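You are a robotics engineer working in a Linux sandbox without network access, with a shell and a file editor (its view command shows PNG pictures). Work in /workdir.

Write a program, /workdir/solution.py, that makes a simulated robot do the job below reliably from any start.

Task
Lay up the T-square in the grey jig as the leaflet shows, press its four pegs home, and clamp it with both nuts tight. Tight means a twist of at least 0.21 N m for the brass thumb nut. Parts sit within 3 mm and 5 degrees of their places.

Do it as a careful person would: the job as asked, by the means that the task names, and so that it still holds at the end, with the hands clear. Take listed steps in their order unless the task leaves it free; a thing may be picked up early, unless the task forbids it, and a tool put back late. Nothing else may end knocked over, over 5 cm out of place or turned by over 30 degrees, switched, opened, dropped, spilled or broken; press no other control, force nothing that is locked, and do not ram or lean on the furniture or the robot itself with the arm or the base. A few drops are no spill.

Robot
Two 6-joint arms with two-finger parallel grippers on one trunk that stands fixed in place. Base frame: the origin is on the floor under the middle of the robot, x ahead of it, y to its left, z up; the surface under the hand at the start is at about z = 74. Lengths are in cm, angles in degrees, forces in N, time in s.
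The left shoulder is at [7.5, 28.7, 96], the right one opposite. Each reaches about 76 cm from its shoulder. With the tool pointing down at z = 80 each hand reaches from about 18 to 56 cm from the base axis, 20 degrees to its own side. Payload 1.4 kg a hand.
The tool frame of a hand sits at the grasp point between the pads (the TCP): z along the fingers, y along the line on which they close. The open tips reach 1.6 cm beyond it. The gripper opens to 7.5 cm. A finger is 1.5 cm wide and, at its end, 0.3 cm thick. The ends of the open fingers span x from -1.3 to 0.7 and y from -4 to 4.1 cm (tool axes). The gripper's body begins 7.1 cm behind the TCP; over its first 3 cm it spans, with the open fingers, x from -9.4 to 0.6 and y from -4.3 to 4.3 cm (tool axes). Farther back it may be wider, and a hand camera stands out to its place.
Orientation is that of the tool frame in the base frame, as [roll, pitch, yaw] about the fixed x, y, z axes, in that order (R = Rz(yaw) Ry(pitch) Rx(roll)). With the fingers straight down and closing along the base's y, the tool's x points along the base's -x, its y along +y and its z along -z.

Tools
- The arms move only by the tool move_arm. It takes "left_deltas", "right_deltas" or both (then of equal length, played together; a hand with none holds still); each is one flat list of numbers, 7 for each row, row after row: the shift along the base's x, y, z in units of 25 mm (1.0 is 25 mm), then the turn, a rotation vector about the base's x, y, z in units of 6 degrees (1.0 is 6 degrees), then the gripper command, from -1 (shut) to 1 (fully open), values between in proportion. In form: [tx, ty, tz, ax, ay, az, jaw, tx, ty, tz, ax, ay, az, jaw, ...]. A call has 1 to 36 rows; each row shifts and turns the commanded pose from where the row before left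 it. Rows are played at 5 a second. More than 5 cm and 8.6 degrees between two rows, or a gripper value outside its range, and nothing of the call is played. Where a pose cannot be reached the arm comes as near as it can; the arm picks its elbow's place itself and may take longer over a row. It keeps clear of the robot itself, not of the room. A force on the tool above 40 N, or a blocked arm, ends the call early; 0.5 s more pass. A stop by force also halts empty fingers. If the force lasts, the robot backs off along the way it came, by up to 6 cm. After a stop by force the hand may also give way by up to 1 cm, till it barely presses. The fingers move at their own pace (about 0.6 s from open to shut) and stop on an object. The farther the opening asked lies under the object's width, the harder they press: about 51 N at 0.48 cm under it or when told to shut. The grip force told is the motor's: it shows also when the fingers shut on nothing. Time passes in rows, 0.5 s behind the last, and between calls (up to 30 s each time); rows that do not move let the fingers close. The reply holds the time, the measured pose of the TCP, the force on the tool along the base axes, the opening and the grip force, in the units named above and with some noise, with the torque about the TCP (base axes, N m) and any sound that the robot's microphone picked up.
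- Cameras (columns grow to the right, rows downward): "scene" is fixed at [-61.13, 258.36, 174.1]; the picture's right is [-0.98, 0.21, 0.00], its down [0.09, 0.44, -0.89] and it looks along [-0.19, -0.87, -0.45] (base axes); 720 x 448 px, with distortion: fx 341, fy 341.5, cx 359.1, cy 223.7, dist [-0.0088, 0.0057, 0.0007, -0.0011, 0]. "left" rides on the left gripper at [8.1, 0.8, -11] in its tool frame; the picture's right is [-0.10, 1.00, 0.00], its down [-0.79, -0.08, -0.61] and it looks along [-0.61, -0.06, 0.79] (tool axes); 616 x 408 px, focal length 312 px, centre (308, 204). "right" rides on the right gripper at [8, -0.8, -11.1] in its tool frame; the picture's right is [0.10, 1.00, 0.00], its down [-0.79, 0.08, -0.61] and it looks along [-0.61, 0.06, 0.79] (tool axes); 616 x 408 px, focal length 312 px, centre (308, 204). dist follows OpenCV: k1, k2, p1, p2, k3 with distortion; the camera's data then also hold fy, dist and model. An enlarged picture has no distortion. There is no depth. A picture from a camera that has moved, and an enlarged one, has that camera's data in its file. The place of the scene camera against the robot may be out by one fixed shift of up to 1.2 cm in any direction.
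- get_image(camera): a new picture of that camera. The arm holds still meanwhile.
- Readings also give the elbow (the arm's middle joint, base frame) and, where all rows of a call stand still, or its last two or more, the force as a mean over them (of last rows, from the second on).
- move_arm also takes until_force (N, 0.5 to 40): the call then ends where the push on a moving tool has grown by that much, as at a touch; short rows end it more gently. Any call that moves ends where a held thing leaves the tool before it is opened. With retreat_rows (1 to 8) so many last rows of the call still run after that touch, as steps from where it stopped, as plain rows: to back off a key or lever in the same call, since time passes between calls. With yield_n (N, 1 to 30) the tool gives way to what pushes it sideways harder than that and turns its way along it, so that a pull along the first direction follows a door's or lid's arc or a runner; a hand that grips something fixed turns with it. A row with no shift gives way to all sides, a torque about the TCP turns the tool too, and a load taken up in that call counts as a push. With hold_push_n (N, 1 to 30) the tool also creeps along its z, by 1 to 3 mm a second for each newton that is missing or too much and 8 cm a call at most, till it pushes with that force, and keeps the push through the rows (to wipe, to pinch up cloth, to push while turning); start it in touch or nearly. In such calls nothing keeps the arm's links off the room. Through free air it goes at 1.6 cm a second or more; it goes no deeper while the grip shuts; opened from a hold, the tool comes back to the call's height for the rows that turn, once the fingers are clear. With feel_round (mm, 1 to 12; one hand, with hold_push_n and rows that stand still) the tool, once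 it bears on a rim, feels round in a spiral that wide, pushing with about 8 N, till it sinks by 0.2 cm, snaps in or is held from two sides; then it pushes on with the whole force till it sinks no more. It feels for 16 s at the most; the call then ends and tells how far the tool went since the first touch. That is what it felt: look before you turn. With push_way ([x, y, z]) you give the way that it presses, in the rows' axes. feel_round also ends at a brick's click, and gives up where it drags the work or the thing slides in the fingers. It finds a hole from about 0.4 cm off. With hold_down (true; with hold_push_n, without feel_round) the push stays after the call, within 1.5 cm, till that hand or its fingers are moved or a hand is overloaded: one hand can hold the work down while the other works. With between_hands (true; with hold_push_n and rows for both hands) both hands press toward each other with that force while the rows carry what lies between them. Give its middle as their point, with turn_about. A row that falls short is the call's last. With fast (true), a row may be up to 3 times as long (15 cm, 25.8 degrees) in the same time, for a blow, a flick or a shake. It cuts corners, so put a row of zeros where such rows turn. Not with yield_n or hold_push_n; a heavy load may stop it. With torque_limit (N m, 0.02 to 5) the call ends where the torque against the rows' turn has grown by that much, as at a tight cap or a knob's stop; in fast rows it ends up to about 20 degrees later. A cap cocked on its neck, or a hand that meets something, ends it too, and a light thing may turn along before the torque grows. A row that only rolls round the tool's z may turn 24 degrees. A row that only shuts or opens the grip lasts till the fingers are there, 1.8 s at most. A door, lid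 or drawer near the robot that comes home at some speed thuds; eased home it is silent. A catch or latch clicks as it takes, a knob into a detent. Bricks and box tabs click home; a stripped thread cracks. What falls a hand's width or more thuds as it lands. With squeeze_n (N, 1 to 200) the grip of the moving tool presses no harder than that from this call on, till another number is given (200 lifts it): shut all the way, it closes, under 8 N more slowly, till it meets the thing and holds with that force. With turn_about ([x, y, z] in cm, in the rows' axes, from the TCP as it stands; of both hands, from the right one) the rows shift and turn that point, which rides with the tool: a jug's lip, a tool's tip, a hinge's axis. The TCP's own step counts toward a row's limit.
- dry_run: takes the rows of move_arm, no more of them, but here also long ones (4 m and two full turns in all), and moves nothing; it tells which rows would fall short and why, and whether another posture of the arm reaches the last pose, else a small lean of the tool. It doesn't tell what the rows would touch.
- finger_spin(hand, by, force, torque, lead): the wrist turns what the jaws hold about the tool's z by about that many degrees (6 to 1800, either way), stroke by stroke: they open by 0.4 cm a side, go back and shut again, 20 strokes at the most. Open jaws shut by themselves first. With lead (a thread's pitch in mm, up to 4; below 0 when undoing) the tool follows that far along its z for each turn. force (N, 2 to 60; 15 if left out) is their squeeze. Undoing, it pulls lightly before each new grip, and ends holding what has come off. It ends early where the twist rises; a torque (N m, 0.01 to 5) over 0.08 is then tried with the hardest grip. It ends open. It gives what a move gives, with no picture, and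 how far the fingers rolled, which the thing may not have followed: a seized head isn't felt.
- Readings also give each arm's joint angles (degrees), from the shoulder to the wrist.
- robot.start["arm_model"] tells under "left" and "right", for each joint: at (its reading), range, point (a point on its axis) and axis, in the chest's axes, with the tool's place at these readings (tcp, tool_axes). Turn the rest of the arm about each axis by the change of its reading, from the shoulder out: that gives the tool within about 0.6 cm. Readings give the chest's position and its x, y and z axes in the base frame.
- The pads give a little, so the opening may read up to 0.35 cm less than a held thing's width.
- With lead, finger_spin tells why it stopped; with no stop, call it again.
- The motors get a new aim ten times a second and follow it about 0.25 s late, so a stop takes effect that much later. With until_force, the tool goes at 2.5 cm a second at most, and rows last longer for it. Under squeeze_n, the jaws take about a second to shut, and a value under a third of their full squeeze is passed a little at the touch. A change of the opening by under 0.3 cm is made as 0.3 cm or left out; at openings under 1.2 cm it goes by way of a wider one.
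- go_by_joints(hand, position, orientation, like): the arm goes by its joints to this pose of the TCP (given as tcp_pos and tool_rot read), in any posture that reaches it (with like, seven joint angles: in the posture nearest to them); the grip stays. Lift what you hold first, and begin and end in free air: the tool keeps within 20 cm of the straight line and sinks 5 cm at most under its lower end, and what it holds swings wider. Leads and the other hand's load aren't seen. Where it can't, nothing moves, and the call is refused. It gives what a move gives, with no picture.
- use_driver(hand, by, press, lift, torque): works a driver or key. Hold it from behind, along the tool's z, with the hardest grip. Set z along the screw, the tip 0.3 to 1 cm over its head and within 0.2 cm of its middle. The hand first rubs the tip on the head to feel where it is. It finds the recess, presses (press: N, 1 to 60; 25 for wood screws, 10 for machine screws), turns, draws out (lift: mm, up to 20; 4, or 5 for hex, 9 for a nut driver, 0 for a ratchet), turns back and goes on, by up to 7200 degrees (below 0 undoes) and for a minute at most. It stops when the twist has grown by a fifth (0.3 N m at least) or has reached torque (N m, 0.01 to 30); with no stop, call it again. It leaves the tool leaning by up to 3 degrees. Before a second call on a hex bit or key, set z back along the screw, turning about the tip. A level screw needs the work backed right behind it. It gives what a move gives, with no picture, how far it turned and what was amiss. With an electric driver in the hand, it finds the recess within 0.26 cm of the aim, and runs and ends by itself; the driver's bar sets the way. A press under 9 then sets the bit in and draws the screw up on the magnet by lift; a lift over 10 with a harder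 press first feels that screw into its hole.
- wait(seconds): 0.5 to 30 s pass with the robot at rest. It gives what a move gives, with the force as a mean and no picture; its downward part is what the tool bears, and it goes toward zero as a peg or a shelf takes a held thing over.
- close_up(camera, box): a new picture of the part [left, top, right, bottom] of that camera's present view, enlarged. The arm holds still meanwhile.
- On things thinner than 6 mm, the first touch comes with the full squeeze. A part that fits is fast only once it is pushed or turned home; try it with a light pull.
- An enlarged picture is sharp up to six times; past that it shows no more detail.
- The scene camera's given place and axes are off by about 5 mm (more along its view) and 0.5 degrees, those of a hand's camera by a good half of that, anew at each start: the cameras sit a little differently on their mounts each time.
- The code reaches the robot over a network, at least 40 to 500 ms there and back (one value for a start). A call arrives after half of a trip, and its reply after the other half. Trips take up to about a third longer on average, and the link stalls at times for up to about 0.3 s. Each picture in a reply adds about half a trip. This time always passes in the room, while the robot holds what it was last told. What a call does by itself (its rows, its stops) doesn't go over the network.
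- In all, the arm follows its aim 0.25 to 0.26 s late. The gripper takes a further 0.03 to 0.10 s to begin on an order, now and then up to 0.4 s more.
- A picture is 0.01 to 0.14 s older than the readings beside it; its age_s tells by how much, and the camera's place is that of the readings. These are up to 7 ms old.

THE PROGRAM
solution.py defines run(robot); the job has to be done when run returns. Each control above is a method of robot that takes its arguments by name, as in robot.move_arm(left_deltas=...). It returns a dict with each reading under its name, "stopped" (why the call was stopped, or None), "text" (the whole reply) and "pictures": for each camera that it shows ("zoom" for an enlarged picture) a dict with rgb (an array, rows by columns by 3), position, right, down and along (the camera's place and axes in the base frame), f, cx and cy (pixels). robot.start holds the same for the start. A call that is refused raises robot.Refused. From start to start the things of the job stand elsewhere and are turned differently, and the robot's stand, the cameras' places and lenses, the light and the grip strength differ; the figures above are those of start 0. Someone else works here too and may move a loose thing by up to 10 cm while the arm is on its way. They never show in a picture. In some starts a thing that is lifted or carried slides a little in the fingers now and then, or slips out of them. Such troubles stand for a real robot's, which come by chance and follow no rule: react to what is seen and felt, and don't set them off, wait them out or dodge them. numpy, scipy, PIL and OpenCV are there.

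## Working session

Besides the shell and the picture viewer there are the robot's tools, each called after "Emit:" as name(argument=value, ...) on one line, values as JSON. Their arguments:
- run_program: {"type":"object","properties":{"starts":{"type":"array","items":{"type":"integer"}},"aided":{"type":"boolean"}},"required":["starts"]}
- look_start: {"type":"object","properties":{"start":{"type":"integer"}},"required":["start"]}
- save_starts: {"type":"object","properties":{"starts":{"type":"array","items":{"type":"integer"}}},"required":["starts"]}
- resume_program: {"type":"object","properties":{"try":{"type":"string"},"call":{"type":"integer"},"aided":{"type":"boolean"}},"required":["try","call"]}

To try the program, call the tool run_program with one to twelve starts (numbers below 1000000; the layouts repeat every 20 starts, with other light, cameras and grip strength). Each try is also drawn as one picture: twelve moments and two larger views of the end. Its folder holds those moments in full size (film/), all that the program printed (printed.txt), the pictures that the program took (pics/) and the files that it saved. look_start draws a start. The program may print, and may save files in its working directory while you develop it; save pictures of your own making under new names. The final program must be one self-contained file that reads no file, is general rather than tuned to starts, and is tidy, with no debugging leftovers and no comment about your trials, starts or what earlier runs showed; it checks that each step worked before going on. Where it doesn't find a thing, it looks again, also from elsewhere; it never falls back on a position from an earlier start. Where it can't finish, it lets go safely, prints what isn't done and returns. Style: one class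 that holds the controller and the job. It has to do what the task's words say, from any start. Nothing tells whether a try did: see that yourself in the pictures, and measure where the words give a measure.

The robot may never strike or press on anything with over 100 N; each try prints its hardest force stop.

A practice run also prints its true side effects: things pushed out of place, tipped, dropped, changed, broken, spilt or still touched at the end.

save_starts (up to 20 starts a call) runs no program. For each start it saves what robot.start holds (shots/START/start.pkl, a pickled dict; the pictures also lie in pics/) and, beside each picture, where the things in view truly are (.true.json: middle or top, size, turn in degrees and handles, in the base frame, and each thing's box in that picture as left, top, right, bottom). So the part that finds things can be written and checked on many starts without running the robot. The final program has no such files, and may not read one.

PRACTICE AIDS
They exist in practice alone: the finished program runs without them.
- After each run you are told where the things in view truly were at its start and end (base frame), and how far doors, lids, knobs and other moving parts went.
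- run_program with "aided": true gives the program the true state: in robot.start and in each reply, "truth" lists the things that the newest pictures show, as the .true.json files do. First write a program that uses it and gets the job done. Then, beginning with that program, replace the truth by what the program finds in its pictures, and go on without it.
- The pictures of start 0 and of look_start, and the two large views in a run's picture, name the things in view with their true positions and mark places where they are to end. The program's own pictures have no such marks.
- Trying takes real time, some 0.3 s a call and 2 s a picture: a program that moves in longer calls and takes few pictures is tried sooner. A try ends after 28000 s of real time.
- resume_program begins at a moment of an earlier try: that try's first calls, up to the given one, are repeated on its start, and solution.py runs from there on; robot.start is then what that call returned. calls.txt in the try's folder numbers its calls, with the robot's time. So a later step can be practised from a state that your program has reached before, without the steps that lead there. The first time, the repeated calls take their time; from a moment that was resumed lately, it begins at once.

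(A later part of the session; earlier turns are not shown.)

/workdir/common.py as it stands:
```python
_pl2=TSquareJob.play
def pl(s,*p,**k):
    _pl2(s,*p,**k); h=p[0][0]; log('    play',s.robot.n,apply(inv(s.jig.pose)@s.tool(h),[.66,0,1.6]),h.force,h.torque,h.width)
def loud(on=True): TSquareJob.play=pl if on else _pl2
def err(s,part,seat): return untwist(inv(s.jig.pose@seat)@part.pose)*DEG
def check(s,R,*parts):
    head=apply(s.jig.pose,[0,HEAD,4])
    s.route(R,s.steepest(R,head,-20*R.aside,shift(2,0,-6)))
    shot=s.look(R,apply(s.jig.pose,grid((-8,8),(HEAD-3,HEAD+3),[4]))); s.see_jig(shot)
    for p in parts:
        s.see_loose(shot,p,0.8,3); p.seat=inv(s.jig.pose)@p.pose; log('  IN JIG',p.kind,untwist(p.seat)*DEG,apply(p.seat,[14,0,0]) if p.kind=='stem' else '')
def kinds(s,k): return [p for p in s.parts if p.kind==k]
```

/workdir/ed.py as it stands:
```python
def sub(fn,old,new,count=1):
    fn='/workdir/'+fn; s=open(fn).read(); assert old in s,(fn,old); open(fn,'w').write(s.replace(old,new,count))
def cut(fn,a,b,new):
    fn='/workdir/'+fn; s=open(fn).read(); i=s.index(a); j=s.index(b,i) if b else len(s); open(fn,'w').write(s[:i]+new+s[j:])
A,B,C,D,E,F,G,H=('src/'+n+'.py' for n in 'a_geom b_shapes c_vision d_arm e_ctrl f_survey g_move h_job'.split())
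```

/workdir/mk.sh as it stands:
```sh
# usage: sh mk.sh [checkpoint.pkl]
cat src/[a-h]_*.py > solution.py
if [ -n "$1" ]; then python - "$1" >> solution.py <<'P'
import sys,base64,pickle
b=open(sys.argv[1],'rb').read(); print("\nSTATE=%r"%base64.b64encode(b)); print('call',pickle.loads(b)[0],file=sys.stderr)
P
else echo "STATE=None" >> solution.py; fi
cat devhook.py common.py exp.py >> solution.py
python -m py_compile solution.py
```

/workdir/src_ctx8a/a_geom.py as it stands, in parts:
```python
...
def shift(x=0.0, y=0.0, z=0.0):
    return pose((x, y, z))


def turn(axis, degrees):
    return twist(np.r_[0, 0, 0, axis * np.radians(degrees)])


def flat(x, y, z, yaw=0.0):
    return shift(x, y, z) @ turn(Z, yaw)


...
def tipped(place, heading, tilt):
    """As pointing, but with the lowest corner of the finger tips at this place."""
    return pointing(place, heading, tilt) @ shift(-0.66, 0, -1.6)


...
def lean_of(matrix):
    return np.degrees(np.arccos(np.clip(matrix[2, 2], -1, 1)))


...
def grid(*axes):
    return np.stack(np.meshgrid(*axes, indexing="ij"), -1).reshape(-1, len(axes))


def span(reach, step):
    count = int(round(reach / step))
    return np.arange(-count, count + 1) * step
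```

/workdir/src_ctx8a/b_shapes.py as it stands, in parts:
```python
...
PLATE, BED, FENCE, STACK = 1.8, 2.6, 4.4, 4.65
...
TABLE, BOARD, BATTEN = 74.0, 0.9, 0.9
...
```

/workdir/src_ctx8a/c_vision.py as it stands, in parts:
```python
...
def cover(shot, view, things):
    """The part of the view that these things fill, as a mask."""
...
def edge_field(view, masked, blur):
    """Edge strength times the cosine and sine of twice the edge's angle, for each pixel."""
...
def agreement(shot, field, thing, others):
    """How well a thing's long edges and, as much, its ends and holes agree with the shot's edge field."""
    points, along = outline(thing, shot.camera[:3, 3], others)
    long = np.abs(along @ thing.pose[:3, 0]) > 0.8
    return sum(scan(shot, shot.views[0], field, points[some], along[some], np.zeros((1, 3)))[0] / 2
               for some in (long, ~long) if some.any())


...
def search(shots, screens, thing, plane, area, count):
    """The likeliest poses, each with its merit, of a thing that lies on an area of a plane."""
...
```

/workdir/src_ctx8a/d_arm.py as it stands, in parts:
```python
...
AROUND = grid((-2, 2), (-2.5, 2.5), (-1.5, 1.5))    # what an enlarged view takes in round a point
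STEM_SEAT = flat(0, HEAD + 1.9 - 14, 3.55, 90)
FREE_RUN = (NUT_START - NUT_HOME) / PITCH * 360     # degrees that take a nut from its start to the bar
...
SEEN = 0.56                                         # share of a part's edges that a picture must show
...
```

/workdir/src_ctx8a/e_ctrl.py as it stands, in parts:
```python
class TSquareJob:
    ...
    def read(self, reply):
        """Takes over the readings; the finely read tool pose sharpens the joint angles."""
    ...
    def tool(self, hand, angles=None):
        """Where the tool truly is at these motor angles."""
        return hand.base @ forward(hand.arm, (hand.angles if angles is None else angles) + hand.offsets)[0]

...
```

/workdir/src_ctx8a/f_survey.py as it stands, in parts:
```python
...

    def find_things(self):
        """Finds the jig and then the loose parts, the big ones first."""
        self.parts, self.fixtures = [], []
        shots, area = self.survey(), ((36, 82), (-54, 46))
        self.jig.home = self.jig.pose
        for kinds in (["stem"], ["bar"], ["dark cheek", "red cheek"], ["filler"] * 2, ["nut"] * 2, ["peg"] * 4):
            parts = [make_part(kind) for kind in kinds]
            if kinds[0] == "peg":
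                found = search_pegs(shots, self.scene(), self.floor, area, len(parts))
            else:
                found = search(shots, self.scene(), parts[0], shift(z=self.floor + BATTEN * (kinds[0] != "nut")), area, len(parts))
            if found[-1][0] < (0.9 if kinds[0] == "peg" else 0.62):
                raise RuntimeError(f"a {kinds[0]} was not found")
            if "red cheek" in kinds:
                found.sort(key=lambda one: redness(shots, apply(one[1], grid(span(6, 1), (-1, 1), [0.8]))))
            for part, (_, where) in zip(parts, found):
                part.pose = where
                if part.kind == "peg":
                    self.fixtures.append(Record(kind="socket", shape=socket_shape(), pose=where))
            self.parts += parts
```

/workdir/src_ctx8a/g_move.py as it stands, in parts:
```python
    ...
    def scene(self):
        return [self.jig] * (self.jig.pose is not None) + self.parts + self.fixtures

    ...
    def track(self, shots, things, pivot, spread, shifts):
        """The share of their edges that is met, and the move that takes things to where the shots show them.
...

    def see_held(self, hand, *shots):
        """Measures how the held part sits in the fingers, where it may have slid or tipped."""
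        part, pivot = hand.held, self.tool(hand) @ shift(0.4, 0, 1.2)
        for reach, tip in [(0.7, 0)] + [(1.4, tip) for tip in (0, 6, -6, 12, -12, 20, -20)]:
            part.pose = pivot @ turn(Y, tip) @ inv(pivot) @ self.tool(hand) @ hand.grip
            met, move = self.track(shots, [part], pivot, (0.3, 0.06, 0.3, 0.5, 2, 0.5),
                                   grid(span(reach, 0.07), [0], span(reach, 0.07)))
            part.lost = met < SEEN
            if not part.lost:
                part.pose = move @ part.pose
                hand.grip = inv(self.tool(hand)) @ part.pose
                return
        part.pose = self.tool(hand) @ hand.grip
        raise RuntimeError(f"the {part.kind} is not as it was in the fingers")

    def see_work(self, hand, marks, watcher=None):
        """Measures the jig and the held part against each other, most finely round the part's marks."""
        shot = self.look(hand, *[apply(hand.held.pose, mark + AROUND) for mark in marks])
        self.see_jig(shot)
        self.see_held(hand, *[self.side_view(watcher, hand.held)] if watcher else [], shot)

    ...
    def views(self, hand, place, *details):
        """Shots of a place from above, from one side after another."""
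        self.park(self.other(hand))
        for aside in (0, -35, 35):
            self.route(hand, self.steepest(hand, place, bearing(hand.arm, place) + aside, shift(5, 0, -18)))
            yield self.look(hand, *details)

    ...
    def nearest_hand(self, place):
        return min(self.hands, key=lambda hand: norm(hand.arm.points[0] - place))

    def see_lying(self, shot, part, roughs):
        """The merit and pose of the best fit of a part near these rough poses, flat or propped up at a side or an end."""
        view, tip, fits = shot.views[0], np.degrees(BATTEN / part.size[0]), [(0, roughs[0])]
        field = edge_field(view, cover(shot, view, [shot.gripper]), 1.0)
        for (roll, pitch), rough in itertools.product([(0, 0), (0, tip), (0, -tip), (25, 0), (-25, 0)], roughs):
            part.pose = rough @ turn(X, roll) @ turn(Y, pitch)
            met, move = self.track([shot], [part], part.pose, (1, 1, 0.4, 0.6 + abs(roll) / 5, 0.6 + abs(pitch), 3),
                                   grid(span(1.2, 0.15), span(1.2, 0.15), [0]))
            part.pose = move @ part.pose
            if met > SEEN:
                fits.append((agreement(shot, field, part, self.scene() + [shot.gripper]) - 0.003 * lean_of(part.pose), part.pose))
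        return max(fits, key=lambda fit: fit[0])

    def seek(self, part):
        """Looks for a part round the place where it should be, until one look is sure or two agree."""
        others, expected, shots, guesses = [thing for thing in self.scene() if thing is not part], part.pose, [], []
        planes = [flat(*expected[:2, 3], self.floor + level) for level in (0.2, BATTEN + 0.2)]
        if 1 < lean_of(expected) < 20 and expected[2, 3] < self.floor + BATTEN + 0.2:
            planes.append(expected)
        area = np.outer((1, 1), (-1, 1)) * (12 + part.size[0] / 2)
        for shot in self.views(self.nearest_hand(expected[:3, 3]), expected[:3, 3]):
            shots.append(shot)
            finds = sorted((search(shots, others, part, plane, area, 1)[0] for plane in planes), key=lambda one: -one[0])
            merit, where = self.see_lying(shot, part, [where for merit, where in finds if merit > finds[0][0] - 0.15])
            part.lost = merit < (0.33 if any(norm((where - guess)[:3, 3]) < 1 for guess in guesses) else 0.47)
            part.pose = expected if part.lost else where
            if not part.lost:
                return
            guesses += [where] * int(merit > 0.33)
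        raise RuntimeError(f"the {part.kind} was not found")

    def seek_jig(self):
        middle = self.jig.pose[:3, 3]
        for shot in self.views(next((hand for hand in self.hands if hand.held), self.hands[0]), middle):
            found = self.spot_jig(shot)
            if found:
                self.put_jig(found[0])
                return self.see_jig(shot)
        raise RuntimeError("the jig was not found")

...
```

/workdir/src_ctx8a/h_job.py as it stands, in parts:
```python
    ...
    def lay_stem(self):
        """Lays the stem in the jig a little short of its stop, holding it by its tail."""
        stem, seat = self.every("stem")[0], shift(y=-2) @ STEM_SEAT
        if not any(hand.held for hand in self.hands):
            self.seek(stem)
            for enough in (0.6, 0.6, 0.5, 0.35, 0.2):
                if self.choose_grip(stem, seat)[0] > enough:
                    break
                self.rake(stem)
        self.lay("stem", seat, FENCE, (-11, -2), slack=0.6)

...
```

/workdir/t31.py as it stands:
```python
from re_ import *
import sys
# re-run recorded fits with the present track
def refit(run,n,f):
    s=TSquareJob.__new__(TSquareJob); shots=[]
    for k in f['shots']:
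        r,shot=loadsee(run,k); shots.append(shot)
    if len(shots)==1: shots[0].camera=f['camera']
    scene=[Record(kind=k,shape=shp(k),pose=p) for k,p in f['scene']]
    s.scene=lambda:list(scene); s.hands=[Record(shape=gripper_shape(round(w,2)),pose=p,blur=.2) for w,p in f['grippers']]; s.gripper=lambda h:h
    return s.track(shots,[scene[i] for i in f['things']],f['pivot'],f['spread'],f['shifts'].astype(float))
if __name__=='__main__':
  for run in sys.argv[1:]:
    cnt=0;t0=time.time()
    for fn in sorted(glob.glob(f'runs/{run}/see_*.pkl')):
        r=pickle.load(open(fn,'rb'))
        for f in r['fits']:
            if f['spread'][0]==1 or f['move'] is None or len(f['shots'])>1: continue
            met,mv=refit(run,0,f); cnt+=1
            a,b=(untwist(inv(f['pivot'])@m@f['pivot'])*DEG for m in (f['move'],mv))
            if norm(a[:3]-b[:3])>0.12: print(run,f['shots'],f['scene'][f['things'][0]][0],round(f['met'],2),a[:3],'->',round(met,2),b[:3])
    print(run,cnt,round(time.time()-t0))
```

```bash
cd /workdir; python - <<'P'
from ed import *
cut(F,"    def see_held(","    def see_work(",'''    def see_held(self, hand, *shots):
        """Measures how the held part sits in the fingers, where it may have slid or tipped."""
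        part, pivot, fits = hand.held, self.tool(hand) @ shift(0.4, 0, 1.2), []
        for reach, tip in [(0.7, 0)] + [(1.4, tip) for tip in (3, -3, 6, -6, 12, -12, 20, -20)]:
            part.pose = pivot @ turn(Y, tip) @ inv(pivot) @ self.tool(hand) @ hand.grip
            met, move = self.track(shots, [part], pivot, (0.3, 0.06, 0.3, 0.5, 2, 0.5),
                                   grid(span(reach, 0.07), [0], span(reach, 0.07)))
            fits.append((met - 0.04 * bool(tip), move @ part.pose))
            if met > (0.76 if part.size[0] > 10 else 0.64):
                break
        met, where = max(fits, key=lambda fit: fit[0])
        part.lost = met < SEEN
        hand.grip = hand.grip if part.lost else inv(self.tool(hand)) @ where
        part.pose = self.tool(hand) @ hand.grip
        if part.lost:
            raise RuntimeError(f"the {part.kind} is not as it was in the fingers")

''') if "def see_held(" in open(F).read() else print('not in F')
import glob
for f in glob.glob('src/*.py'):
    s=open(f).read()
    for k in ("def see_held(","def seek(","def find_things(","def see_lying("):
        if k in s: print(f,k)
P
```

```text
not in F
src/f_survey.py def find_things(
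src/g_move.py def see_held(
src/g_move.py def seek(
src/g_move.py def see_lying(
```

```bash
cd /workdir; python - <<'P'
from ed import *
cut(G,"    def see_held(","    def see_work(",'''    def see_held(self, hand, *shots):
        """Measures how the held part sits in the fingers, where it may have slid or tipped."""
        part, pivot, fits = hand.held, self.tool(hand) @ shift(0.4, 0, 1.2), []
        for reach, tip in [(0.7, 0)] + [(1.4, tip) for tip in (3, -3, 6, -6, 12, -12, 20, -20)]:
            part.pose = pivot @ turn(Y, tip) @ inv(pivot) @ self.tool(hand) @ hand.grip
            met, move = self.track(shots, [part], pivot, (0.3, 0.06, 0.3, 0.5, 2, 0.5),
                                   grid(span(reach, 0.07), [0], span(reach, 0.07)))
            fits.append((met - 0.04 * bool(tip), move @ part.pose))
            if met > (0.76 if part.size[0] > 10 else 0.64):
                break
        met, where = max(fits, key=lambda fit: fit[0])
        part.lost = met < SEEN
        hand.grip = hand.grip if part.lost else inv(self.tool(hand)) @ where
        part.pose = self.tool(hand) @ hand.grip
        if part.lost:
            raise RuntimeError(f"the {part.kind} is not as it was in the fingers")

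''')
cut(G,"    def see_lying(","    def seek_jig(",'''    def see_lying(self, shot, part, roughs):
        """The merit and pose of the best fit of a part near these rough poses, flat or propped up at a side or an end."""
        view, tip, fits = shot.views[0], np.degrees(np.arctan(BATTEN / part.size[0])), [(0, roughs[0])]
        field = edge_field(view, cover(shot, view, [shot.gripper]), 1.0)
        for roll, pitch in [(0, 0), (0, tip), (0, -tip), (0, 2 * tip), (0, -2 * tip), (25, 0), (-25, 0)]:
            for rough in roughs:
                part.pose = rough @ turn(X, roll) @ turn(Y, pitch)
                met, move = self.track([shot], [part], part.pose, (1, 1, 0.4, 0.6 + abs(roll) / 5, 0.6 + min(abs(pitch), 5), 3),
                                       grid(span(1.2, 0.15), span(1.2, 0.15), [0]))
                part.pose = move @ part.pose
                if met > SEEN and abs((part.pose - rough)[2, 3]) < 1.5 and lean_of(part.pose) < 34:
                    merit = agreement(shot, field, part, self.scene() + [shot.gripper])
                    fits.append((merit - 0.003 * lean_of(part.pose), part.pose))
            if max(merit for merit, _ in fits) > 0.62:
                break
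        return max(fits, key=lambda fit: fit[0])

    def seek(self, part):
        """Looks for a part round the place where it should be, until one look is sure or two agree."""
        others, expected, shots, guesses = [thing for thing in self.scene() if thing is not part], part.pose, [], []
        area = np.outer((1, 1), (-1, 1)) * (12 + part.size[0] / 2)
        for shot in self.views(self.nearest_hand(expected[:3, 3]), expected[:3, 3]):
            shots.append(shot)
            planes = [flat(*expected[:2, 3], self.floor + level) for level in LEVELS[:2 if len(shots) == 1 else None]]
            planes += [expected] * bool(1 < lean_of(expected) < 20 and expected[2, 3] < self.floor + STACK)
            finds = sorted((search(shots, others, part, plane, area, 1)[0] for plane in planes), key=lambda one: -one[0])
            merit, where = self.see_lying(shot, part, [where for merit, where in finds[:3] if merit > finds[0][0] - 0.15])
            confirmed = any(norm((where - guess)[:3, 3]) < 1.2 for guess in guesses)
            part.lost = merit < (0.4 if confirmed else 0.5 + 0.01 * lean_of(where))
            part.pose = expected if part.lost else where
            if not part.lost:
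                return
            guesses += [where] * int(merit > 0.33)
        raise RuntimeError(f"the {part.kind} was not found")

''')
sub(D,"STEM_SEAT = ","LEVELS = (0.2, 1.1, -0.7, 2.0, 3.1, 4.4)            # heights over the board at which a stray part may lie\nSTEM_SEAT = ")
sub(F,'for kinds in (["stem"], ["bar"], ["dark cheek", "red cheek"], ["filler"] * 2,','for kinds in (["bar"], ["dark cheek", "red cheek"], ["stem"], ["filler"] * 2,')
sub(F,'''if found[-1][0] < (0.9 if kinds[0] == "peg" else 0.62):''','''if found[-1][0] < {"peg": 0.9, "stem": 0.5}.get(kinds[0], 0.6):''')
sub(H,"slack=0.6)","slack=1.0)")
P
grep -n "itertools" src/*.py; ls *.pkl; sed -n 1,30p t32.py
```

```text
src/a_geom.py:7:import itertools
src/h_job.py:262:        for count in itertools.count(1):
cal.pkl
fing.pkl
jigfit.pkl
sets.pkl
from t31 import *
import vs
def variants(run,n):
    r,shot=loadsee(run,n); f=[f for f in r['fits'] if f['spread'][1]==0.06][-1]
    for rep in (4,1):
        sh=make_part('stem').shape
        if rep==1: sh.edges=np.unique(sh.edges,axis=0)
        scene=[Record(kind=k,shape=shp(k),pose=p) for k,p in f['scene']]; part=scene[f['things'][0]]; part.shape=sh
        others=scene+[Record(shape=gripper_shape(round(w,2)),pose=p,blur=.2) for w,p in f['grippers']]
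        co=Record(camera=shot.camera,views=shot.views[:1]); out=[]
        for d in (0,0.9,-0.9):
          st=shift(*d*part.pose[:3,0])
          for coarse in (0,1):
            mv=align([co if coarse else shot],[part],others,f['pivot'],f['spread'],(3,2.5,2,2),st)[0]
            mv,met,_=align([shot],[part],others,f['pivot'],f['spread'],(2,1.5,1.5,1,1),mv)
            j=untwist(inv(part.pose)@mv@part.pose@shift(-13))*DEG; out.append(f'{met:.2f}({j[0]+13:+.1f},{j[2]:+.2f})')
        print(run,n,rep,len(shot.views),' '.join(out))
for run,n in (('051_start27',132),('051_start27',138),('051_start26',160),('051_start28',142),('051_start29',120),('048_start21',143),('048_start21',151),('048_start23',158),('048_start23',163),('051_start30',131)): variants(run,n)
```

```bash
cd /workdir; cp exp_full.py exp.py; sh mk.sh; df -h . | tail -1; du -sh runs
```

```text
/dev/vda        252G  3.9G   78G   5% /
2.3G	runs
```

Emit:
run_program(starts=[40,41,42,43,44,45,46,47,48,49,50,51])

```text
start 40: the program ran to its end; ended at 1618 s after 1056 calls; force stops 0; side effects: none; picture: runs/052_start40/film.png
truly, at the start (base frame, cm): dark head cheek middle [54.5, 24.0, 76.3], turned -90.0 degrees; long stem middle [70.9, -6.5, 76.0], turned -90.0 degrees; red head cheek middle [54.5, 32.0, 76.1], turned -90.0 degrees; clamping bar middle [57.5, 16.2, 76.4], turned -90.0 degrees; filler block middle [67.5, -29.0, 76.0], turned -90.0 degrees; filler block middle [67.5, -37.0, 76.0], turned -90.0 degrees; brass thumb nut middle [49.5, -29.0, 75.6], turned -90.0 degrees; brass thumb nut middle [49.5, -37.0, 75.6], turned -90.0 degrees; birch peg middle [58.0, -27.5, 76.3], turned -90.0 degrees; birch peg middle [58.0, -32.0, 76.3], turned -90.0 degrees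; birch peg middle [58.0, -36.5, 76.3], turned -90.0 degrees; birch peg middle [58.0, -41.0, 76.3], turned -90.0 degrees; squaring jig middle [54.3, -6.5, 78.4], turned -90.0 degrees; square board middle [58.5, -5.0, 74.9], turned -90.0 degrees
truly, at the end (base frame, cm): dark head cheek middle [54.2, 4.8, 78.0], turned -90.0 degrees; long stem middle [54.1, -7.3, 78.7], turned -90.0 degrees; red head cheek middle [54.2, 4.8, 79.2], turned -90.0 degrees; clamping bar middle [54.1, 4.8, 80.1], turned -90.0 degrees; filler block middle [59.0, 4.8, 78.7], turned -90.0 degrees; filler block middle [49.4, 4.8, 78.7], turned -90.0 degrees; brass thumb nut middle [64.0, 4.8, 81.5], turned -54.0 degrees; brass thumb nut middle [44.4, 4.9, 81.5], turned -30.0 degrees; birch peg middle [59.0, 4.8, 79.3], turned -61.0 degrees; birch peg middle [55.3, 4.8, 79.2], turned -77.0 degrees; birch peg middle [53.2, 4.8, 79.2], turned -61.0 degrees; birch peg middle [49.5, 4.8, 79.2], turned -2.0 degrees; squaring jig middle [54.1, -6.7, 78.4], turned -90.0 degrees; square board middle [58.5, -5.0, 74.9], turned -90.0 degrees
While trying to lay the bar: the bar stands on the edge of its place.
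While trying to lay the bar: the bar stands on the edge of its place.
While trying to lay the bar: the bar stands on the edge of its place.
The T-square is laid up, pegged and clamped.

start 41: the program ran to its end; ended at 1312 s after 894 calls; force stops 0; side effects: none; picture: runs/052_start41/film.png
truly, at the start (base frame, cm): dark head cheek middle [54.5, 24.0, 76.3], turned -90.0 degrees; long stem middle [70.9, -6.5, 76.0], turned -90.0 degrees; red head cheek middle [54.5, 32.0, 76.1], turned -90.0 degrees; clamping bar middle [57.5, 16.2, 76.4], turned -90.0 degrees; filler block middle [67.5, -29.0, 76.0], turned -90.0 degrees; filler block middle [67.5, -37.0, 76.0], turned -90.0 degrees; brass thumb nut middle [49.5, -29.0, 75.6], turned -90.0 degrees; brass thumb nut middle [49.5, -37.0, 75.6], turned -90.0 degrees; birch peg middle [58.0, -27.5, 76.3], turned -90.0 degrees; birch peg middle [58.0, -32.0, 76.3], turned -90.0 degrees; birch peg middle [58.0, -36.5, 76.3], turned -90.0 degrees; birch peg middle [58.0, -41.0, 76.3], turned -90.0 degrees; squaring jig middle [54.3, -6.5, 78.4], turned -90.0 degrees; square board middle [58.5, -5.0, 74.9], turned -90.0 degrees
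truly, at the end (base frame, cm): dark head cheek middle [54.3, 4.8, 78.0], turned -91.0 degrees; long stem middle [54.2, -7.3, 78.7], turned -90.0 degrees; red head cheek middle [54.3, 4.8, 79.2], turned -91.0 degrees; clamping bar middle [54.2, 4.7, 80.2], turned -91.0 degrees; filler block middle [59.1, 4.7, 78.7], turned -91.0 degrees; filler block middle [49.6, 4.8, 78.7], turned -91.0 degrees; brass thumb nut middle [64.1, 4.7, 81.9], turned -84.0 degrees; brass thumb nut middle [44.5, 4.9, 82.2], turned 47.0 degrees; birch peg middle [59.1, 4.7, 79.2], turned -46.0 degrees; birch peg middle [55.4, 4.8, 79.3], turned -46.0 degrees; birch peg middle [53.3, 4.8, 79.3], turned -76.0 degrees; birch peg middle [49.6, 4.8, 79.2], turned -92.0 degrees; squaring jig middle [54.2, -6.7, 78.4], turned -91.0 degrees; square board middle [58.5, -5.0, 74.9], turned -90.0 degrees
While trying to run the far nut down: the nut is not where it was.
While trying to run the far nut down: the jig was not found.
While trying to run the far nut down: the jig was not found.
While trying to run the far nut down: the jig was not found.
While trying to run the far nut down: the jig was not found.
While trying to put down what the hands hold: the jig was not found.
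While trying to put down what the hands hold: the jig was not found.
While trying to put down what the hands hold: the jig was not found.
While trying to put down what the hands hold: the jig was not found.
While trying to put down what the hands hold: the jig was not found.
Not done: run the far nut down; run the near nut down snug; make the far nut snug; tighten the far nut; tighten the near nut; put down what the hands hold.

start 42: the program ran to its end; ended at 1969 s after 1037 calls; force stops 0; side effects: none; picture: runs/052_start42/film.png
truly, at the start (base frame, cm): dark head cheek middle [54.5, 24.0, 76.3], turned -90.0 degrees; long stem middle [70.9, -6.5, 76.0], turned -90.0 degrees; red head cheek middle [54.5, 32.0, 76.1], turned -90.0 degrees; clamping bar middle [57.5, 16.2, 76.4], turned -90.0 degrees; filler block middle [67.5, -29.0, 76.0], turned -90.0 degrees; filler block middle [67.5, -37.0, 76.0], turned -90.0 degrees; brass thumb nut middle [49.5, -29.0, 75.6], turned -90.0 degrees; brass thumb nut middle [49.5, -37.0, 75.6], turned -90.0 degrees; birch peg middle [58.0, -27.5, 76.3], turned -90.0 degrees; birch peg middle [58.0, -32.0, 76.3], turned -90.0 degrees; birch peg middle [58.0, -36.5, 76.3], turned -90.0 degrees; birch peg middle [58.0, -41.0, 76.3], turned -90.0 degrees; squaring jig middle [54.3, -6.5, 78.4], turned -90.0 degrees; square board middle [58.5, -5.0, 74.9], turned -90.0 degrees
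truly, at the end (base frame, cm): dark head cheek middle [54.0, 5.0, 78.0], turned -90.0 degrees; long stem middle [54.0, -7.1, 78.7], turned -90.0 degrees; red head cheek middle [53.9, 5.0, 79.2], turned -90.0 degrees; clamping bar middle [53.9, 4.9, 80.1], turned -90.0 degrees; filler block middle [58.7, 5.0, 78.7], turned -90.0 degrees; filler block middle [49.2, 5.0, 78.7], turned -90.0 degrees; brass thumb nut middle [63.8, 5.0, 81.5], turned -100.0 degrees; brass thumb nut middle [44.2, 5.0, 81.5], turned -33.0 degrees; birch peg middle [58.7, 5.0, 79.2], turned -57.0 degrees; birch peg middle [55.0, 5.0, 79.2], turned -80.0 degrees; birch peg middle [52.9, 5.0, 79.3], turned -94.0 degrees; birch peg middle [49.2, 5.0, 79.2], turned -95.0 degrees; squaring jig middle [54.0, -6.5, 78.4], turned -90.0 degrees; square board middle [58.5, -5.0, 74.9], turned -90.0 degrees
While trying to set peg 1 in: the peg stands on the edge of its hole.
While trying to run the far nut down: the nut is not where it was.
The T-square is laid up, pegged and clamped.

start 43: the program ran to its end; ended at 1595 s after 1071 calls; force stops 0; side effects: none; picture: runs/052_start43/film.png
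truly, at the start (base frame, cm): dark head cheek middle [54.5, 24.0, 76.3], turned -90.0 degrees; long stem middle [70.9, -6.5, 76.0], turned -90.0 degrees; red head cheek middle [54.5, 32.0, 76.1], turned -90.0 degrees; clamping bar middle [57.5, 16.2, 76.4], turned -90.0 degrees; filler block middle [67.5, -29.0, 76.0], turned -90.0 degrees; filler block middle [67.5, -37.0, 76.0], turned -90.0 degrees; brass thumb nut middle [49.5, -29.0, 75.6], turned -90.0 degrees; brass thumb nut middle [49.5, -37.0, 75.6], turned -90.0 degrees; birch peg middle [58.0, -27.5, 76.3], turned -90.0 degrees; birch peg middle [58.0, -32.0, 76.3], turned -90.0 degrees; birch peg middle [58.0, -36.5, 76.3], turned -90.0 degrees; birch peg middle [58.0, -41.0, 76.3], turned -90.0 degrees; squaring jig middle [54.3, -6.5, 78.4], turned -90.0 degrees; square board middle [58.5, -5.0, 74.9], turned -90.0 degrees
truly, at the end (base frame, cm): dark head cheek middle [54.3, 4.8, 78.0], turned -90.0 degrees; long stem middle [54.2, -7.3, 78.7], turned -90.0 degrees; red head cheek middle [54.3, 4.8, 79.2], turned -90.0 degrees; clamping bar middle [54.2, 4.9, 80.1], turned -90.0 degrees; filler block middle [59.1, 4.8, 78.7], turned -90.0 degrees; filler block middle [49.6, 4.8, 78.7], turned -91.0 degrees; brass thumb nut middle [64.1, 4.8, 81.5], turned -3.0 degrees; brass thumb nut middle [44.5, 4.9, 81.5], turned -37.0 degrees; birch peg middle [59.1, 4.8, 79.3], turned -77.0 degrees; birch peg middle [55.4, 4.8, 79.2], turned -77.0 degrees; birch peg middle [53.3, 4.8, 79.2], turned -77.0 degrees; birch peg middle [49.6, 4.9, 79.2], turned -46.0 degrees; squaring jig middle [54.2, -6.7, 78.4], turned -90.0 degrees; square board middle [58.5, -5.0, 74.9], turned -90.0 degrees
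While trying to lay the red cheek: a move ended early: stopped in row 7 (left hand): the held thing left the tool; the commanded pose is now the measured one.
While trying to lay the bar: the bar stands on the edge of its place.
While trying to set the far nut on: a move ended early: stopped in row 8 (right hand): the held thing left the tool; the commanded pose is now the measured one.
While trying to run the far nut down: the nut is not where it was.
The T-square is laid up, pegged and clamped.

start 44: the program ran to its end; ended at 1808 s after 971 calls; force stops 0; side effects: none; picture: runs/052_start44/film.png
truly, at the start (base frame, cm): dark head cheek middle [54.5, 24.0, 76.3], turned -90.0 degrees; long stem middle [70.9, -6.5, 76.0], turned -90.0 degrees; red head cheek middle [54.5, 32.0, 76.1], turned -90.0 degrees; clamping bar middle [57.5, 16.2, 76.4], turned -90.0 degrees; filler block middle [67.5, -29.0, 76.0], turned -90.0 degrees; filler block middle [67.5, -37.0, 76.0], turned -90.0 degrees; brass thumb nut middle [49.5, -29.0, 75.6], turned -90.0 degrees; brass thumb nut middle [49.5, -37.0, 75.6], turned -90.0 degrees; birch peg middle [58.0, -27.5, 76.3], turned -90.0 degrees; birch peg middle [58.0, -32.0, 76.3], turned -90.0 degrees; birch peg middle [58.0, -36.5, 76.3], turned -90.0 degrees; birch peg middle [58.0, -41.0, 76.3], turned -90.0 degrees; squaring jig middle [54.3, -6.5, 78.4], turned -90.0 degrees; square board middle [58.5, -5.0, 74.9], turned -90.0 degrees
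truly, at the end (base frame, cm): dark head cheek middle [54.3, 4.8, 78.0], turned -90.0 degrees; long stem middle [54.2, -7.2, 78.7], turned -90.0 degrees; red head cheek middle [54.3, 4.8, 79.2], turned -90.0 degrees; clamping bar middle [54.2, 4.9, 80.1], turned -91.0 degrees; filler block middle [59.1, 4.8, 78.7], turned -90.0 degrees; filler block middle [49.5, 4.9, 78.7], turned -91.0 degrees; brass thumb nut middle [64.1, 4.8, 81.5], turned -93.0 degrees; brass thumb nut middle [44.5, 4.9, 81.5], turned -39.0 degrees; birch peg middle [59.1, 4.8, 79.3], turned -63.0 degrees; birch peg middle [55.4, 4.8, 79.2], turned -63.0 degrees; birch peg middle [53.3, 4.9, 79.2], turned -94.0 degrees; birch peg middle [49.6, 4.9, 79.2], turned -94.0 degrees; squaring jig middle [54.2, -6.6, 78.4], turned -90.0 degrees; square board middle [58.5, -5.0, 74.9], turned -90.0 degrees
While trying to set the near nut on: the nut is not where it was.
The T-square is laid up, pegged and clamped.

start 45: the program ran to its end; ended at 1624 s after 1051 calls; force stops 0; side effects: none; picture: runs/052_start45/film.png
truly, at the start (base frame, cm): dark head cheek middle [54.5, 24.0, 76.3], turned -90.0 degrees; long stem middle [70.9, -6.5, 76.0], turned -90.0 degrees; red head cheek middle [54.5, 32.0, 76.1], turned -90.0 degrees; clamping bar middle [57.5, 16.2, 76.4], turned -90.0 degrees; filler block middle [67.5, -29.0, 76.0], turned -90.0 degrees; filler block middle [67.5, -37.0, 76.0], turned -90.0 degrees; brass thumb nut middle [49.5, -29.0, 75.6], turned -90.0 degrees; brass thumb nut middle [49.5, -37.0, 75.6], turned -90.0 degrees; birch peg middle [58.0, -27.5, 76.3], turned -90.0 degrees; birch peg middle [58.0, -32.0, 76.3], turned -90.0 degrees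; birch peg middle [58.0, -36.5, 76.3], turned -90.0 degrees; birch peg middle [58.0, -41.0, 76.3], turned -90.0 degrees; squaring jig middle [54.3, -6.5, 78.4], turned -90.0 degrees; square board middle [58.5, -5.0, 74.9], turned -90.0 degrees
truly, at the end (base frame, cm): dark head cheek middle [54.2, 4.7, 78.0], turned -90.0 degrees; long stem middle [54.1, -7.4, 78.7], turned -90.0 degrees; red head cheek middle [54.2, 4.7, 79.2], turned -90.0 degrees; clamping bar middle [54.1, 4.7, 80.1], turned -90.0 degrees; filler block middle [59.0, 4.7, 78.7], turned -90.0 degrees; filler block middle [49.4, 4.7, 78.7], turned -90.0 degrees; brass thumb nut middle [64.0, 4.7, 81.5], turned -71.0 degrees; brass thumb nut middle [44.4, 4.8, 81.5], turned -37.0 degrees; birch peg middle [59.0, 4.7, 79.3], turned -47.0 degrees; birch peg middle [55.3, 4.7, 79.2], turned -62.0 degrees; birch peg middle [53.2, 4.7, 79.2], turned -62.0 degrees; birch peg middle [49.5, 4.7, 79.2], turned -17.0 degrees; squaring jig middle [54.2, -6.8, 78.4], turned -90.0 degrees; square board middle [58.5, -5.0, 74.9], turned -90.0 degrees
While trying to lay the red cheek: a move ended early: stopped in row 5 (left hand): the held thing left the tool; the commanded pose is now the measured one.
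While trying to lay the red cheek: a move ended early: stopped in row 7 (left hand): the held thing left the tool; the commanded pose is now the measured one.
While trying to set peg 4 in: the peg stands on the edge of its hole.
The T-square is laid up, pegged and clamped.

start 46: the program ran to its end; ended at 1959 s after 1060 calls; force stops 0; side effects: none; picture: runs/052_start46/film.png
truly, at the start (base frame, cm): dark head cheek middle [54.5, 24.0, 76.3], turned -90.0 degrees; long stem middle [70.9, -6.5, 76.0], turned -90.0 degrees; red head cheek middle [54.5, 32.0, 76.1], turned -90.0 degrees; clamping bar middle [57.5, 16.2, 76.4], turned -90.0 degrees; filler block middle [67.5, -29.0, 76.0], turned -90.0 degrees; filler block middle [67.5, -37.0, 76.0], turned -90.0 degrees; brass thumb nut middle [49.5, -29.0, 75.6], turned -90.0 degrees; brass thumb nut middle [49.5, -37.0, 75.6], turned -90.0 degrees; birch peg middle [58.0, -27.5, 76.3], turned -90.0 degrees; birch peg middle [58.0, -32.0, 76.3], turned -90.0 degrees; birch peg middle [58.0, -36.5, 76.3], turned -90.0 degrees; birch peg middle [58.0, -41.0, 76.3], turned -90.0 degrees; squaring jig middle [54.3, -6.5, 78.4], turned -90.0 degrees
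truly, at the end (base frame, cm): dark head cheek middle [54.4, 4.8, 78.0], turned -91.0 degrees; long stem middle [54.2, -7.3, 78.7], turned -91.0 degrees; red head cheek middle [54.3, 4.8, 79.2], turned -91.0 degrees; clamping bar middle [54.3, 4.8, 80.1], turned -91.0 degrees; filler block middle [59.1, 4.7, 78.7], turned -91.0 degrees; filler block middle [49.6, 4.8, 78.7], turned -91.0 degrees; brass thumb nut middle [64.2, 4.7, 81.5], turned -88.0 degrees; brass thumb nut middle [44.6, 4.9, 81.5], turned -33.0 degrees; birch peg middle [59.1, 4.7, 79.2], turned -34.0 degrees; birch peg middle [55.4, 4.8, 79.2], turned -34.0 degrees; birch peg middle [53.3, 4.8, 79.3], turned -19.0 degrees; birch peg middle [49.6, 4.8, 79.2], turned -18.0 degrees; squaring jig middle [54.2, -6.7, 78.4], turned -91.0 degrees; square board middle [58.5, -5.0, 74.9], turned -90.0 degrees
The T-square is laid up, pegged and clamped.

start 47: the program ran to its end; ended at 1822 s after 1007 calls; force stops 0; side effects: none; picture: runs/052_start47/film.png
truly, at the start (base frame, cm): dark head cheek middle [54.5, 24.0, 76.3], turned -90.0 degrees; long stem middle [70.9, -6.5, 76.0], turned -90.0 degrees; red head cheek middle [54.5, 32.0, 76.1], turned -90.0 degrees; clamping bar middle [57.5, 16.2, 76.4], turned -90.0 degrees; filler block middle [67.5, -29.0, 76.0], turned -90.0 degrees; filler block middle [67.5, -37.0, 76.0], turned -90.0 degrees; brass thumb nut middle [49.5, -29.0, 75.6], turned -90.0 degrees; brass thumb nut middle [49.5, -37.0, 75.6], turned -90.0 degrees; birch peg middle [58.0, -27.5, 76.3], turned -90.0 degrees; birch peg middle [58.0, -32.0, 76.3], turned -90.0 degrees; birch peg middle [58.0, -36.5, 76.3], turned -90.0 degrees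; birch peg middle [58.0, -41.0, 76.3], turned -90.0 degrees; squaring jig middle [54.3, -6.5, 78.4], turned -90.0 degrees; square board middle [58.5, -5.0, 74.9], turned -90.0 degrees
truly, at the end (base frame, cm): dark head cheek middle [54.1, 4.8, 78.0], turned -90.0 degrees; long stem middle [54.1, -7.3, 78.7], turned -90.0 degrees; red head cheek middle [54.1, 4.8, 79.2], turned -90.0 degrees; clamping bar middle [54.1, 4.8, 80.1], turned -90.0 degrees; filler block middle [58.9, 4.8, 78.7], turned -90.0 degrees; filler block middle [49.4, 4.8, 78.7], turned -90.0 degrees; brass thumb nut middle [64.0, 4.8, 81.5], turned -98.0 degrees; brass thumb nut middle [44.4, 4.9, 81.5], turned -37.0 degrees; birch peg middle [58.9, 4.8, 79.2], turned -80.0 degrees; birch peg middle [55.2, 4.8, 79.2], turned -33.0 degrees; birch peg middle [53.1, 4.8, 79.2], turned -79.0 degrees; birch peg middle [49.4, 4.9, 79.2], turned -95.0 degrees; squaring jig middle [54.1, -6.7, 78.4], turned -90.0 degrees; square board middle [58.5, -5.0, 74.9], turned -90.0 degrees
While trying to lay the bar: the bar stands on the edge of its place.
The T-square is laid up, pegged and clamped.

start 48: the program ran to its end; ended at 2004 s after 1089 calls; force stops 0; side effects: none; picture: runs/052_start48/film.png
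truly, at the start (base frame, cm): dark head cheek middle [54.5, 24.0, 76.3], turned -90.0 degrees; long stem middle [70.9, -6.5, 76.0], turned -90.0 degrees; red head cheek middle [54.5, 32.0, 76.1], turned -90.0 degrees; clamping bar middle [57.5, 16.2, 76.4], turned -90.0 degrees; filler block middle [67.5, -29.0, 76.0], turned -90.0 degrees; filler block middle [67.5, -37.0, 76.0], turned -90.0 degrees; brass thumb nut middle [49.5, -29.0, 75.6], turned -90.0 degrees; brass thumb nut middle [49.5, -37.0, 75.6], turned -90.0 degrees; birch peg middle [58.0, -27.5, 76.3], turned -90.0 degrees; birch peg middle [58.0, -32.0, 76.3], turned -90.0 degrees; birch peg middle [58.0, -36.5, 76.3], turned -90.0 degrees; birch peg middle [58.0, -41.0, 76.3], turned -90.0 degrees; squaring jig middle [54.3, -6.5, 78.4], turned -90.0 degrees; square board middle [58.5, -5.0, 74.9], turned -90.0 degrees
truly, at the end (base frame, cm): dark head cheek middle [54.6, 4.8, 78.0], turned -90.0 degrees; long stem middle [54.5, -7.3, 78.7], turned -90.0 degrees; red head cheek middle [54.5, 4.8, 79.2], turned -90.0 degrees; clamping bar middle [54.4, 4.8, 80.1], turned -90.0 degrees; filler block middle [59.3, 4.8, 78.7], turned -90.0 degrees; filler block middle [49.8, 4.8, 78.7], turned -90.0 degrees; brass thumb nut middle [64.3, 4.8, 81.5], turned -71.0 degrees; brass thumb nut middle [44.7, 4.9, 81.5], turned -48.0 degrees; birch peg middle [59.3, 4.8, 79.2], turned -94.0 degrees; birch peg middle [55.6, 4.8, 79.2], turned -48.0 degrees; birch peg middle [53.5, 4.8, 79.2], turned -23.0 degrees; birch peg middle [49.8, 4.8, 79.2], turned -92.0 degrees; squaring jig middle [54.5, -6.7, 78.4], turned -90.0 degrees; square board middle [58.5, -5.0, 74.9], turned -90.0 degrees
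While trying to lay the dark cheek: the dark cheek stands on the edge of its place.
While trying to set peg 3 in: the peg stands on the edge of its hole.
The T-square is laid up, pegged and clamped.

start 49: the program ran to its end; ended at 694 s after 464 calls; force stops 0; side effects: none; picture: runs/052_start49/film.png
truly, at the start (base frame, cm): dark head cheek middle [54.5, 24.0, 76.3], turned -90.0 degrees; long stem middle [70.9, -6.5, 76.0], turned -90.0 degrees; red head cheek middle [54.5, 32.0, 76.1], turned -90.0 degrees; clamping bar middle [57.5, 16.2, 76.4], turned -90.0 degrees; filler block middle [67.5, -29.0, 76.0], turned -90.0 degrees; filler block middle [67.5, -37.0, 76.0], turned -90.0 degrees; brass thumb nut middle [49.5, -29.0, 75.6], turned -90.0 degrees; brass thumb nut middle [49.5, -37.0, 75.6], turned -90.0 degrees; birch peg middle [58.0, -27.5, 76.3], turned -90.0 degrees; birch peg middle [58.0, -32.0, 76.3], turned -90.0 degrees; birch peg middle [58.0, -36.5, 76.3], turned -90.0 degrees; birch peg middle [58.0, -41.0, 76.3], turned -90.0 degrees; squaring jig middle [54.3, -6.5, 78.4], turned -90.0 degrees; square board middle [58.5, -5.0, 74.9], turned -90.0 degrees
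truly, at the end (base frame, cm): dark head cheek middle [53.6, 4.9, 78.0], turned -89.0 degrees; long stem middle [53.9, -7.2, 78.7], turned -90.0 degrees; red head cheek middle [54.5, 32.0, 76.1], turned -90.0 degrees; clamping bar middle [57.5, 16.2, 76.4], turned -90.0 degrees; filler block middle [67.6, -29.2, 76.0], turned -90.0 degrees; filler block middle [67.5, -37.0, 76.0], turned -90.0 degrees; brass thumb nut middle [49.5, -29.0, 75.6], turned -90.0 degrees; brass thumb nut middle [49.5, -37.0, 75.6], turned -90.0 degrees; birch peg middle [58.0, -27.5, 76.3], turned -90.0 degrees; birch peg middle [58.0, -32.0, 76.3], turned -90.0 degrees; birch peg middle [58.0, -36.5, 76.3], turned -90.0 degrees; squaring jig middle [53.8, -6.6, 78.4], turned -89.0 degrees; square board middle [58.5, -5.0, 74.9], turned -90.0 degrees
While trying to lay the stem: the stem does not lie flat in its place.
While trying to lay the far filler: the filler does not lie flat in its place.
While trying to lay the far filler: the filler does not lie flat in its place.
While trying to lay the far filler: the filler does not lie flat in its place.
While trying to lay the far filler: the jig is not where it was.
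While trying to lay the far filler: the filler does not lie flat in its place.
While trying to slide the jig back: the jig is not where it was.
While trying to slide the jig back: the jig is not where it was.
While trying to slide the jig back: the jig is not where it was.
Not done: lay the far filler; lay the near filler; lay the red cheek; set peg 1 in; press peg 1 home; set peg 2 in; press peg 2 home; set peg 3 in; press peg 3 home; set peg 4 in; press peg 4 home; lay the bar; set the far nut on; set the near nut on; run the far nut down; run the near nut down snug; make the far nut snug; tighten the far nut; tighten the near nut.

start 50: the program ran to its end; ended at 2024 s after 1169 calls; force stops 0; side effects: none; picture: runs/052_start50/film.png
truly, at the start (base frame, cm): dark head cheek middle [54.5, 24.0, 76.3], turned -90.0 degrees; long stem middle [70.9, -6.5, 76.0], turned -90.0 degrees; red head cheek middle [54.5, 32.0, 76.1], turned -90.0 degrees; clamping bar middle [57.5, 16.2, 76.4], turned -90.0 degrees; filler block middle [67.5, -29.0, 76.0], turned -90.0 degrees; filler block middle [67.5, -37.0, 76.0], turned -90.0 degrees; brass thumb nut middle [49.5, -29.0, 75.6], turned -90.0 degrees; brass thumb nut middle [49.5, -37.0, 75.6], turned -90.0 degrees; birch peg middle [58.0, -27.5, 76.3], turned -90.0 degrees; birch peg middle [58.0, -32.0, 76.3], turned -90.0 degrees; birch peg middle [58.0, -36.5, 76.3], turned -90.0 degrees; birch peg middle [58.0, -41.0, 76.3], turned -90.0 degrees; squaring jig middle [54.3, -6.5, 78.4], turned -90.0 degrees; square board middle [58.5, -5.0, 74.9], turned -90.0 degrees
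truly, at the end (base frame, cm): dark head cheek middle [54.0, 4.9, 78.0], turned -90.0 degrees; long stem middle [54.0, -7.2, 78.7], turned -90.0 degrees; red head cheek middle [54.0, 4.9, 79.2], turned -90.0 degrees; clamping bar middle [53.9, 5.0, 80.1], turned -90.0 degrees; filler block middle [58.8, 5.0, 78.7], turned -90.0 degrees; filler block middle [49.2, 4.9, 78.7], turned -90.0 degrees; brass thumb nut middle [63.8, 5.0, 81.5], turned -65.0 degrees; brass thumb nut middle [44.2, 5.0, 81.5], turned -33.0 degrees; birch peg middle [58.8, 5.0, 79.2], turned -59.0 degrees; birch peg middle [55.1, 5.0, 79.2], turned -61.0 degrees; birch peg middle [53.0, 4.9, 79.3], turned -16.0 degrees; birch peg middle [49.3, 4.9, 79.3], turned -76.0 degrees; squaring jig middle [54.0, -6.5, 78.4], turned -90.0 degrees; square board middle [58.5, -5.0, 74.9], turned -90.0 degrees
While trying to set peg 2 in: the peg stands on the edge of its hole.
While trying to set peg 3 in: the right hand cannot get to [45.4  4.4 82.1].
While trying to set peg 3 in: the peg is not as it was in the fingers.
While trying to set peg 3 in: the peg is not as it was in the fingers.
While trying to run the far nut down: the nut is not between the fingers.
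The T-square is laid up, pegged and clamped.

start 51: the program ran to its end; ended at 1948 s after 971 calls; force stops 0; side effects: none; picture: runs/052_start51/film.png
truly, at the start (base frame, cm): dark head cheek middle [54.5, 24.0, 76.3], turned -90.0 degrees; long stem middle [70.9, -6.5, 76.0], turned -90.0 degrees; red head cheek middle [54.5, 32.0, 76.1], turned -90.0 degrees; clamping bar middle [57.5, 16.2, 76.4], turned -90.0 degrees; filler block middle [67.5, -29.0, 76.0], turned -90.0 degrees; filler block middle [67.5, -37.0, 76.0], turned -90.0 degrees; brass thumb nut middle [49.5, -29.0, 75.6], turned -90.0 degrees; brass thumb nut middle [49.5, -37.0, 75.6], turned -90.0 degrees; birch peg middle [58.0, -32.0, 76.3], turned -90.0 degrees; birch peg middle [58.0, -36.5, 76.3], turned -90.0 degrees; birch peg middle [58.0, -41.0, 76.3], turned -90.0 degrees; squaring jig middle [54.3, -6.5, 78.4], turned -90.0 degrees; square board middle [58.5, -5.0, 74.9], turned -90.0 degrees
truly, at the end (base frame, cm): dark head cheek middle [54.4, 4.9, 78.0], turned -91.0 degrees; long stem middle [54.3, -7.2, 78.7], turned -90.0 degrees; red head cheek middle [54.4, 4.9, 79.2], turned -90.0 degrees; clamping bar middle [54.3, 4.9, 80.1], turned -91.0 degrees; filler block middle [59.1, 4.8, 78.7], turned -90.0 degrees; filler block middle [49.6, 4.9, 78.7], turned -90.0 degrees; brass thumb nut middle [64.2, 4.8, 81.5], turned -59.0 degrees; brass thumb nut middle [44.6, 5.0, 81.5], turned -33.0 degrees; birch peg middle [59.2, 4.8, 79.3], turned -1.0 degrees; birch peg middle [55.4, 4.9, 79.2], turned -16.0 degrees; birch peg middle [53.3, 4.9, 79.3], turned -76.0 degrees; birch peg middle [49.6, 4.9, 79.2], turned -91.0 degrees; squaring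 jig middle [54.3, -6.6, 78.4], turned -91.0 degrees; square board middle [58.5, -5.0, 74.9], turned -90.0 degrees
While trying to lay the far filler: the filler does not lie flat in its place.
The T-square is laid up, pegged and clamped.
```

```bash
cd /workdir
cp -r src src_052; grep -n -B14 -A14 "MISHAP" runs/052_start41/log.txt | cut -c1-190 | head -70
```

```text
344-   sw 698 0 90.0 87.9 2.76 [ 0.11  0.22 -0.11] [-3.   0.9  0.4] 0.06
345-   sw 704 88 90.0 88.0 2.76 [ 0.12  0.2  -0.28] [-3.3  0.4 -0.5] 0.08
346-   sw 710 176 90.0 88.0 2.76 [ 0.12  0.2  -0.58] [-2.9  0.5 -0.5] 0.05
347-   sw 716 264 90.0 88.3 2.76 [ 0.11  0.19 -0.3 ] [-4.3  1.  -0.2] 0.07
348-   sw 722 352 90.0 88.2 2.76 [ 0.12  0.09 -0.37] [-3.4  0.8  0.1] 0.09
349-   sw 728 440 90.0 88.0 2.74 [ 0.11  0.2  -0.22] [-3.1  1.6 -0.1] 0.08
350-   see [733] l nut 0.77/7 [-0.12 -0.11 -0.18  0.31  0.19 -4.89]
351-   sw 736 528 90.0 87.8 2.76 [ 0.21  0.21 -0.16] [-3.5  1.7 -0.1] 0.14
352-   sw 742 615 90.0 87.8 2.74 [ 0.22  0.27 -0.26] [-2.7  2.1  0.2] 0.04
353-   sw 748 703 90.0 87.9 2.76 [ 0.18  0.46 -0.46] [-2.6  2.   0.3] 0.08
354-   sw 754 791 90.0 88.0 2.76 [ 0.16  0.39 -0.29] [-3.7  1.9  0.5] 0.07
355-   sw 760 879 90.0 87.9 2.76 [ 0.19  0.29 -0.38] [-2.9  1.2  0.2] 0.06
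356-   sw 766 966 90.0 87.9 2.74 [ 0.16  0.46 -0.3 ] [-4.5  1.8  0.3] 0.09
357-   see [771] l nut 0.45/7 [-0.2  -0.2   0.32 -0.56  0.19 -3.49]
358:!! MISHAP 771 RuntimeError('the nut is not where it was') ['run_down', 'work_nut', 'see_nut', 'see_loose']
359-== checkpoint 20 call 816 t 1193.4
360-## STEP 20 put down what the hands hold cpu 131 real 18:56:23 rss 196
361:!! MISHAP 827 RuntimeError('the jig was not found') ['clear_hands', 'regroup', 'seek_jig']
362-== checkpoint 21 call 871 t 1271.9
363-## STEP 21 slide the jig back cpu 139 real 18:57:16 rss 196
364-   see [874] l jig 0.65/7 [-0.09  0.09  0.13 -0.26  0.96  0.06]
365-   see [878] r jig 0.75/7 [-0.06 -0.01  0.07  0.57 -0.23  0.13]
366-   see [886] l jig 0.63/7 [-0.05 -0.03  0.01 -0.51  0.14 -0.34]
367-  slide_jig calls 871-886 24s
368-  jig [54.   -7.03 74.96] -0.8 goal [54.09 -6.98 74.9 ] -0.4
369-== checkpoint 22 call 886 t 1296.2
370-## STEP 22 take the hands away cpu 141 real 18:58:05 rss 196
371-## END 894 1311.7 141.08102165
```

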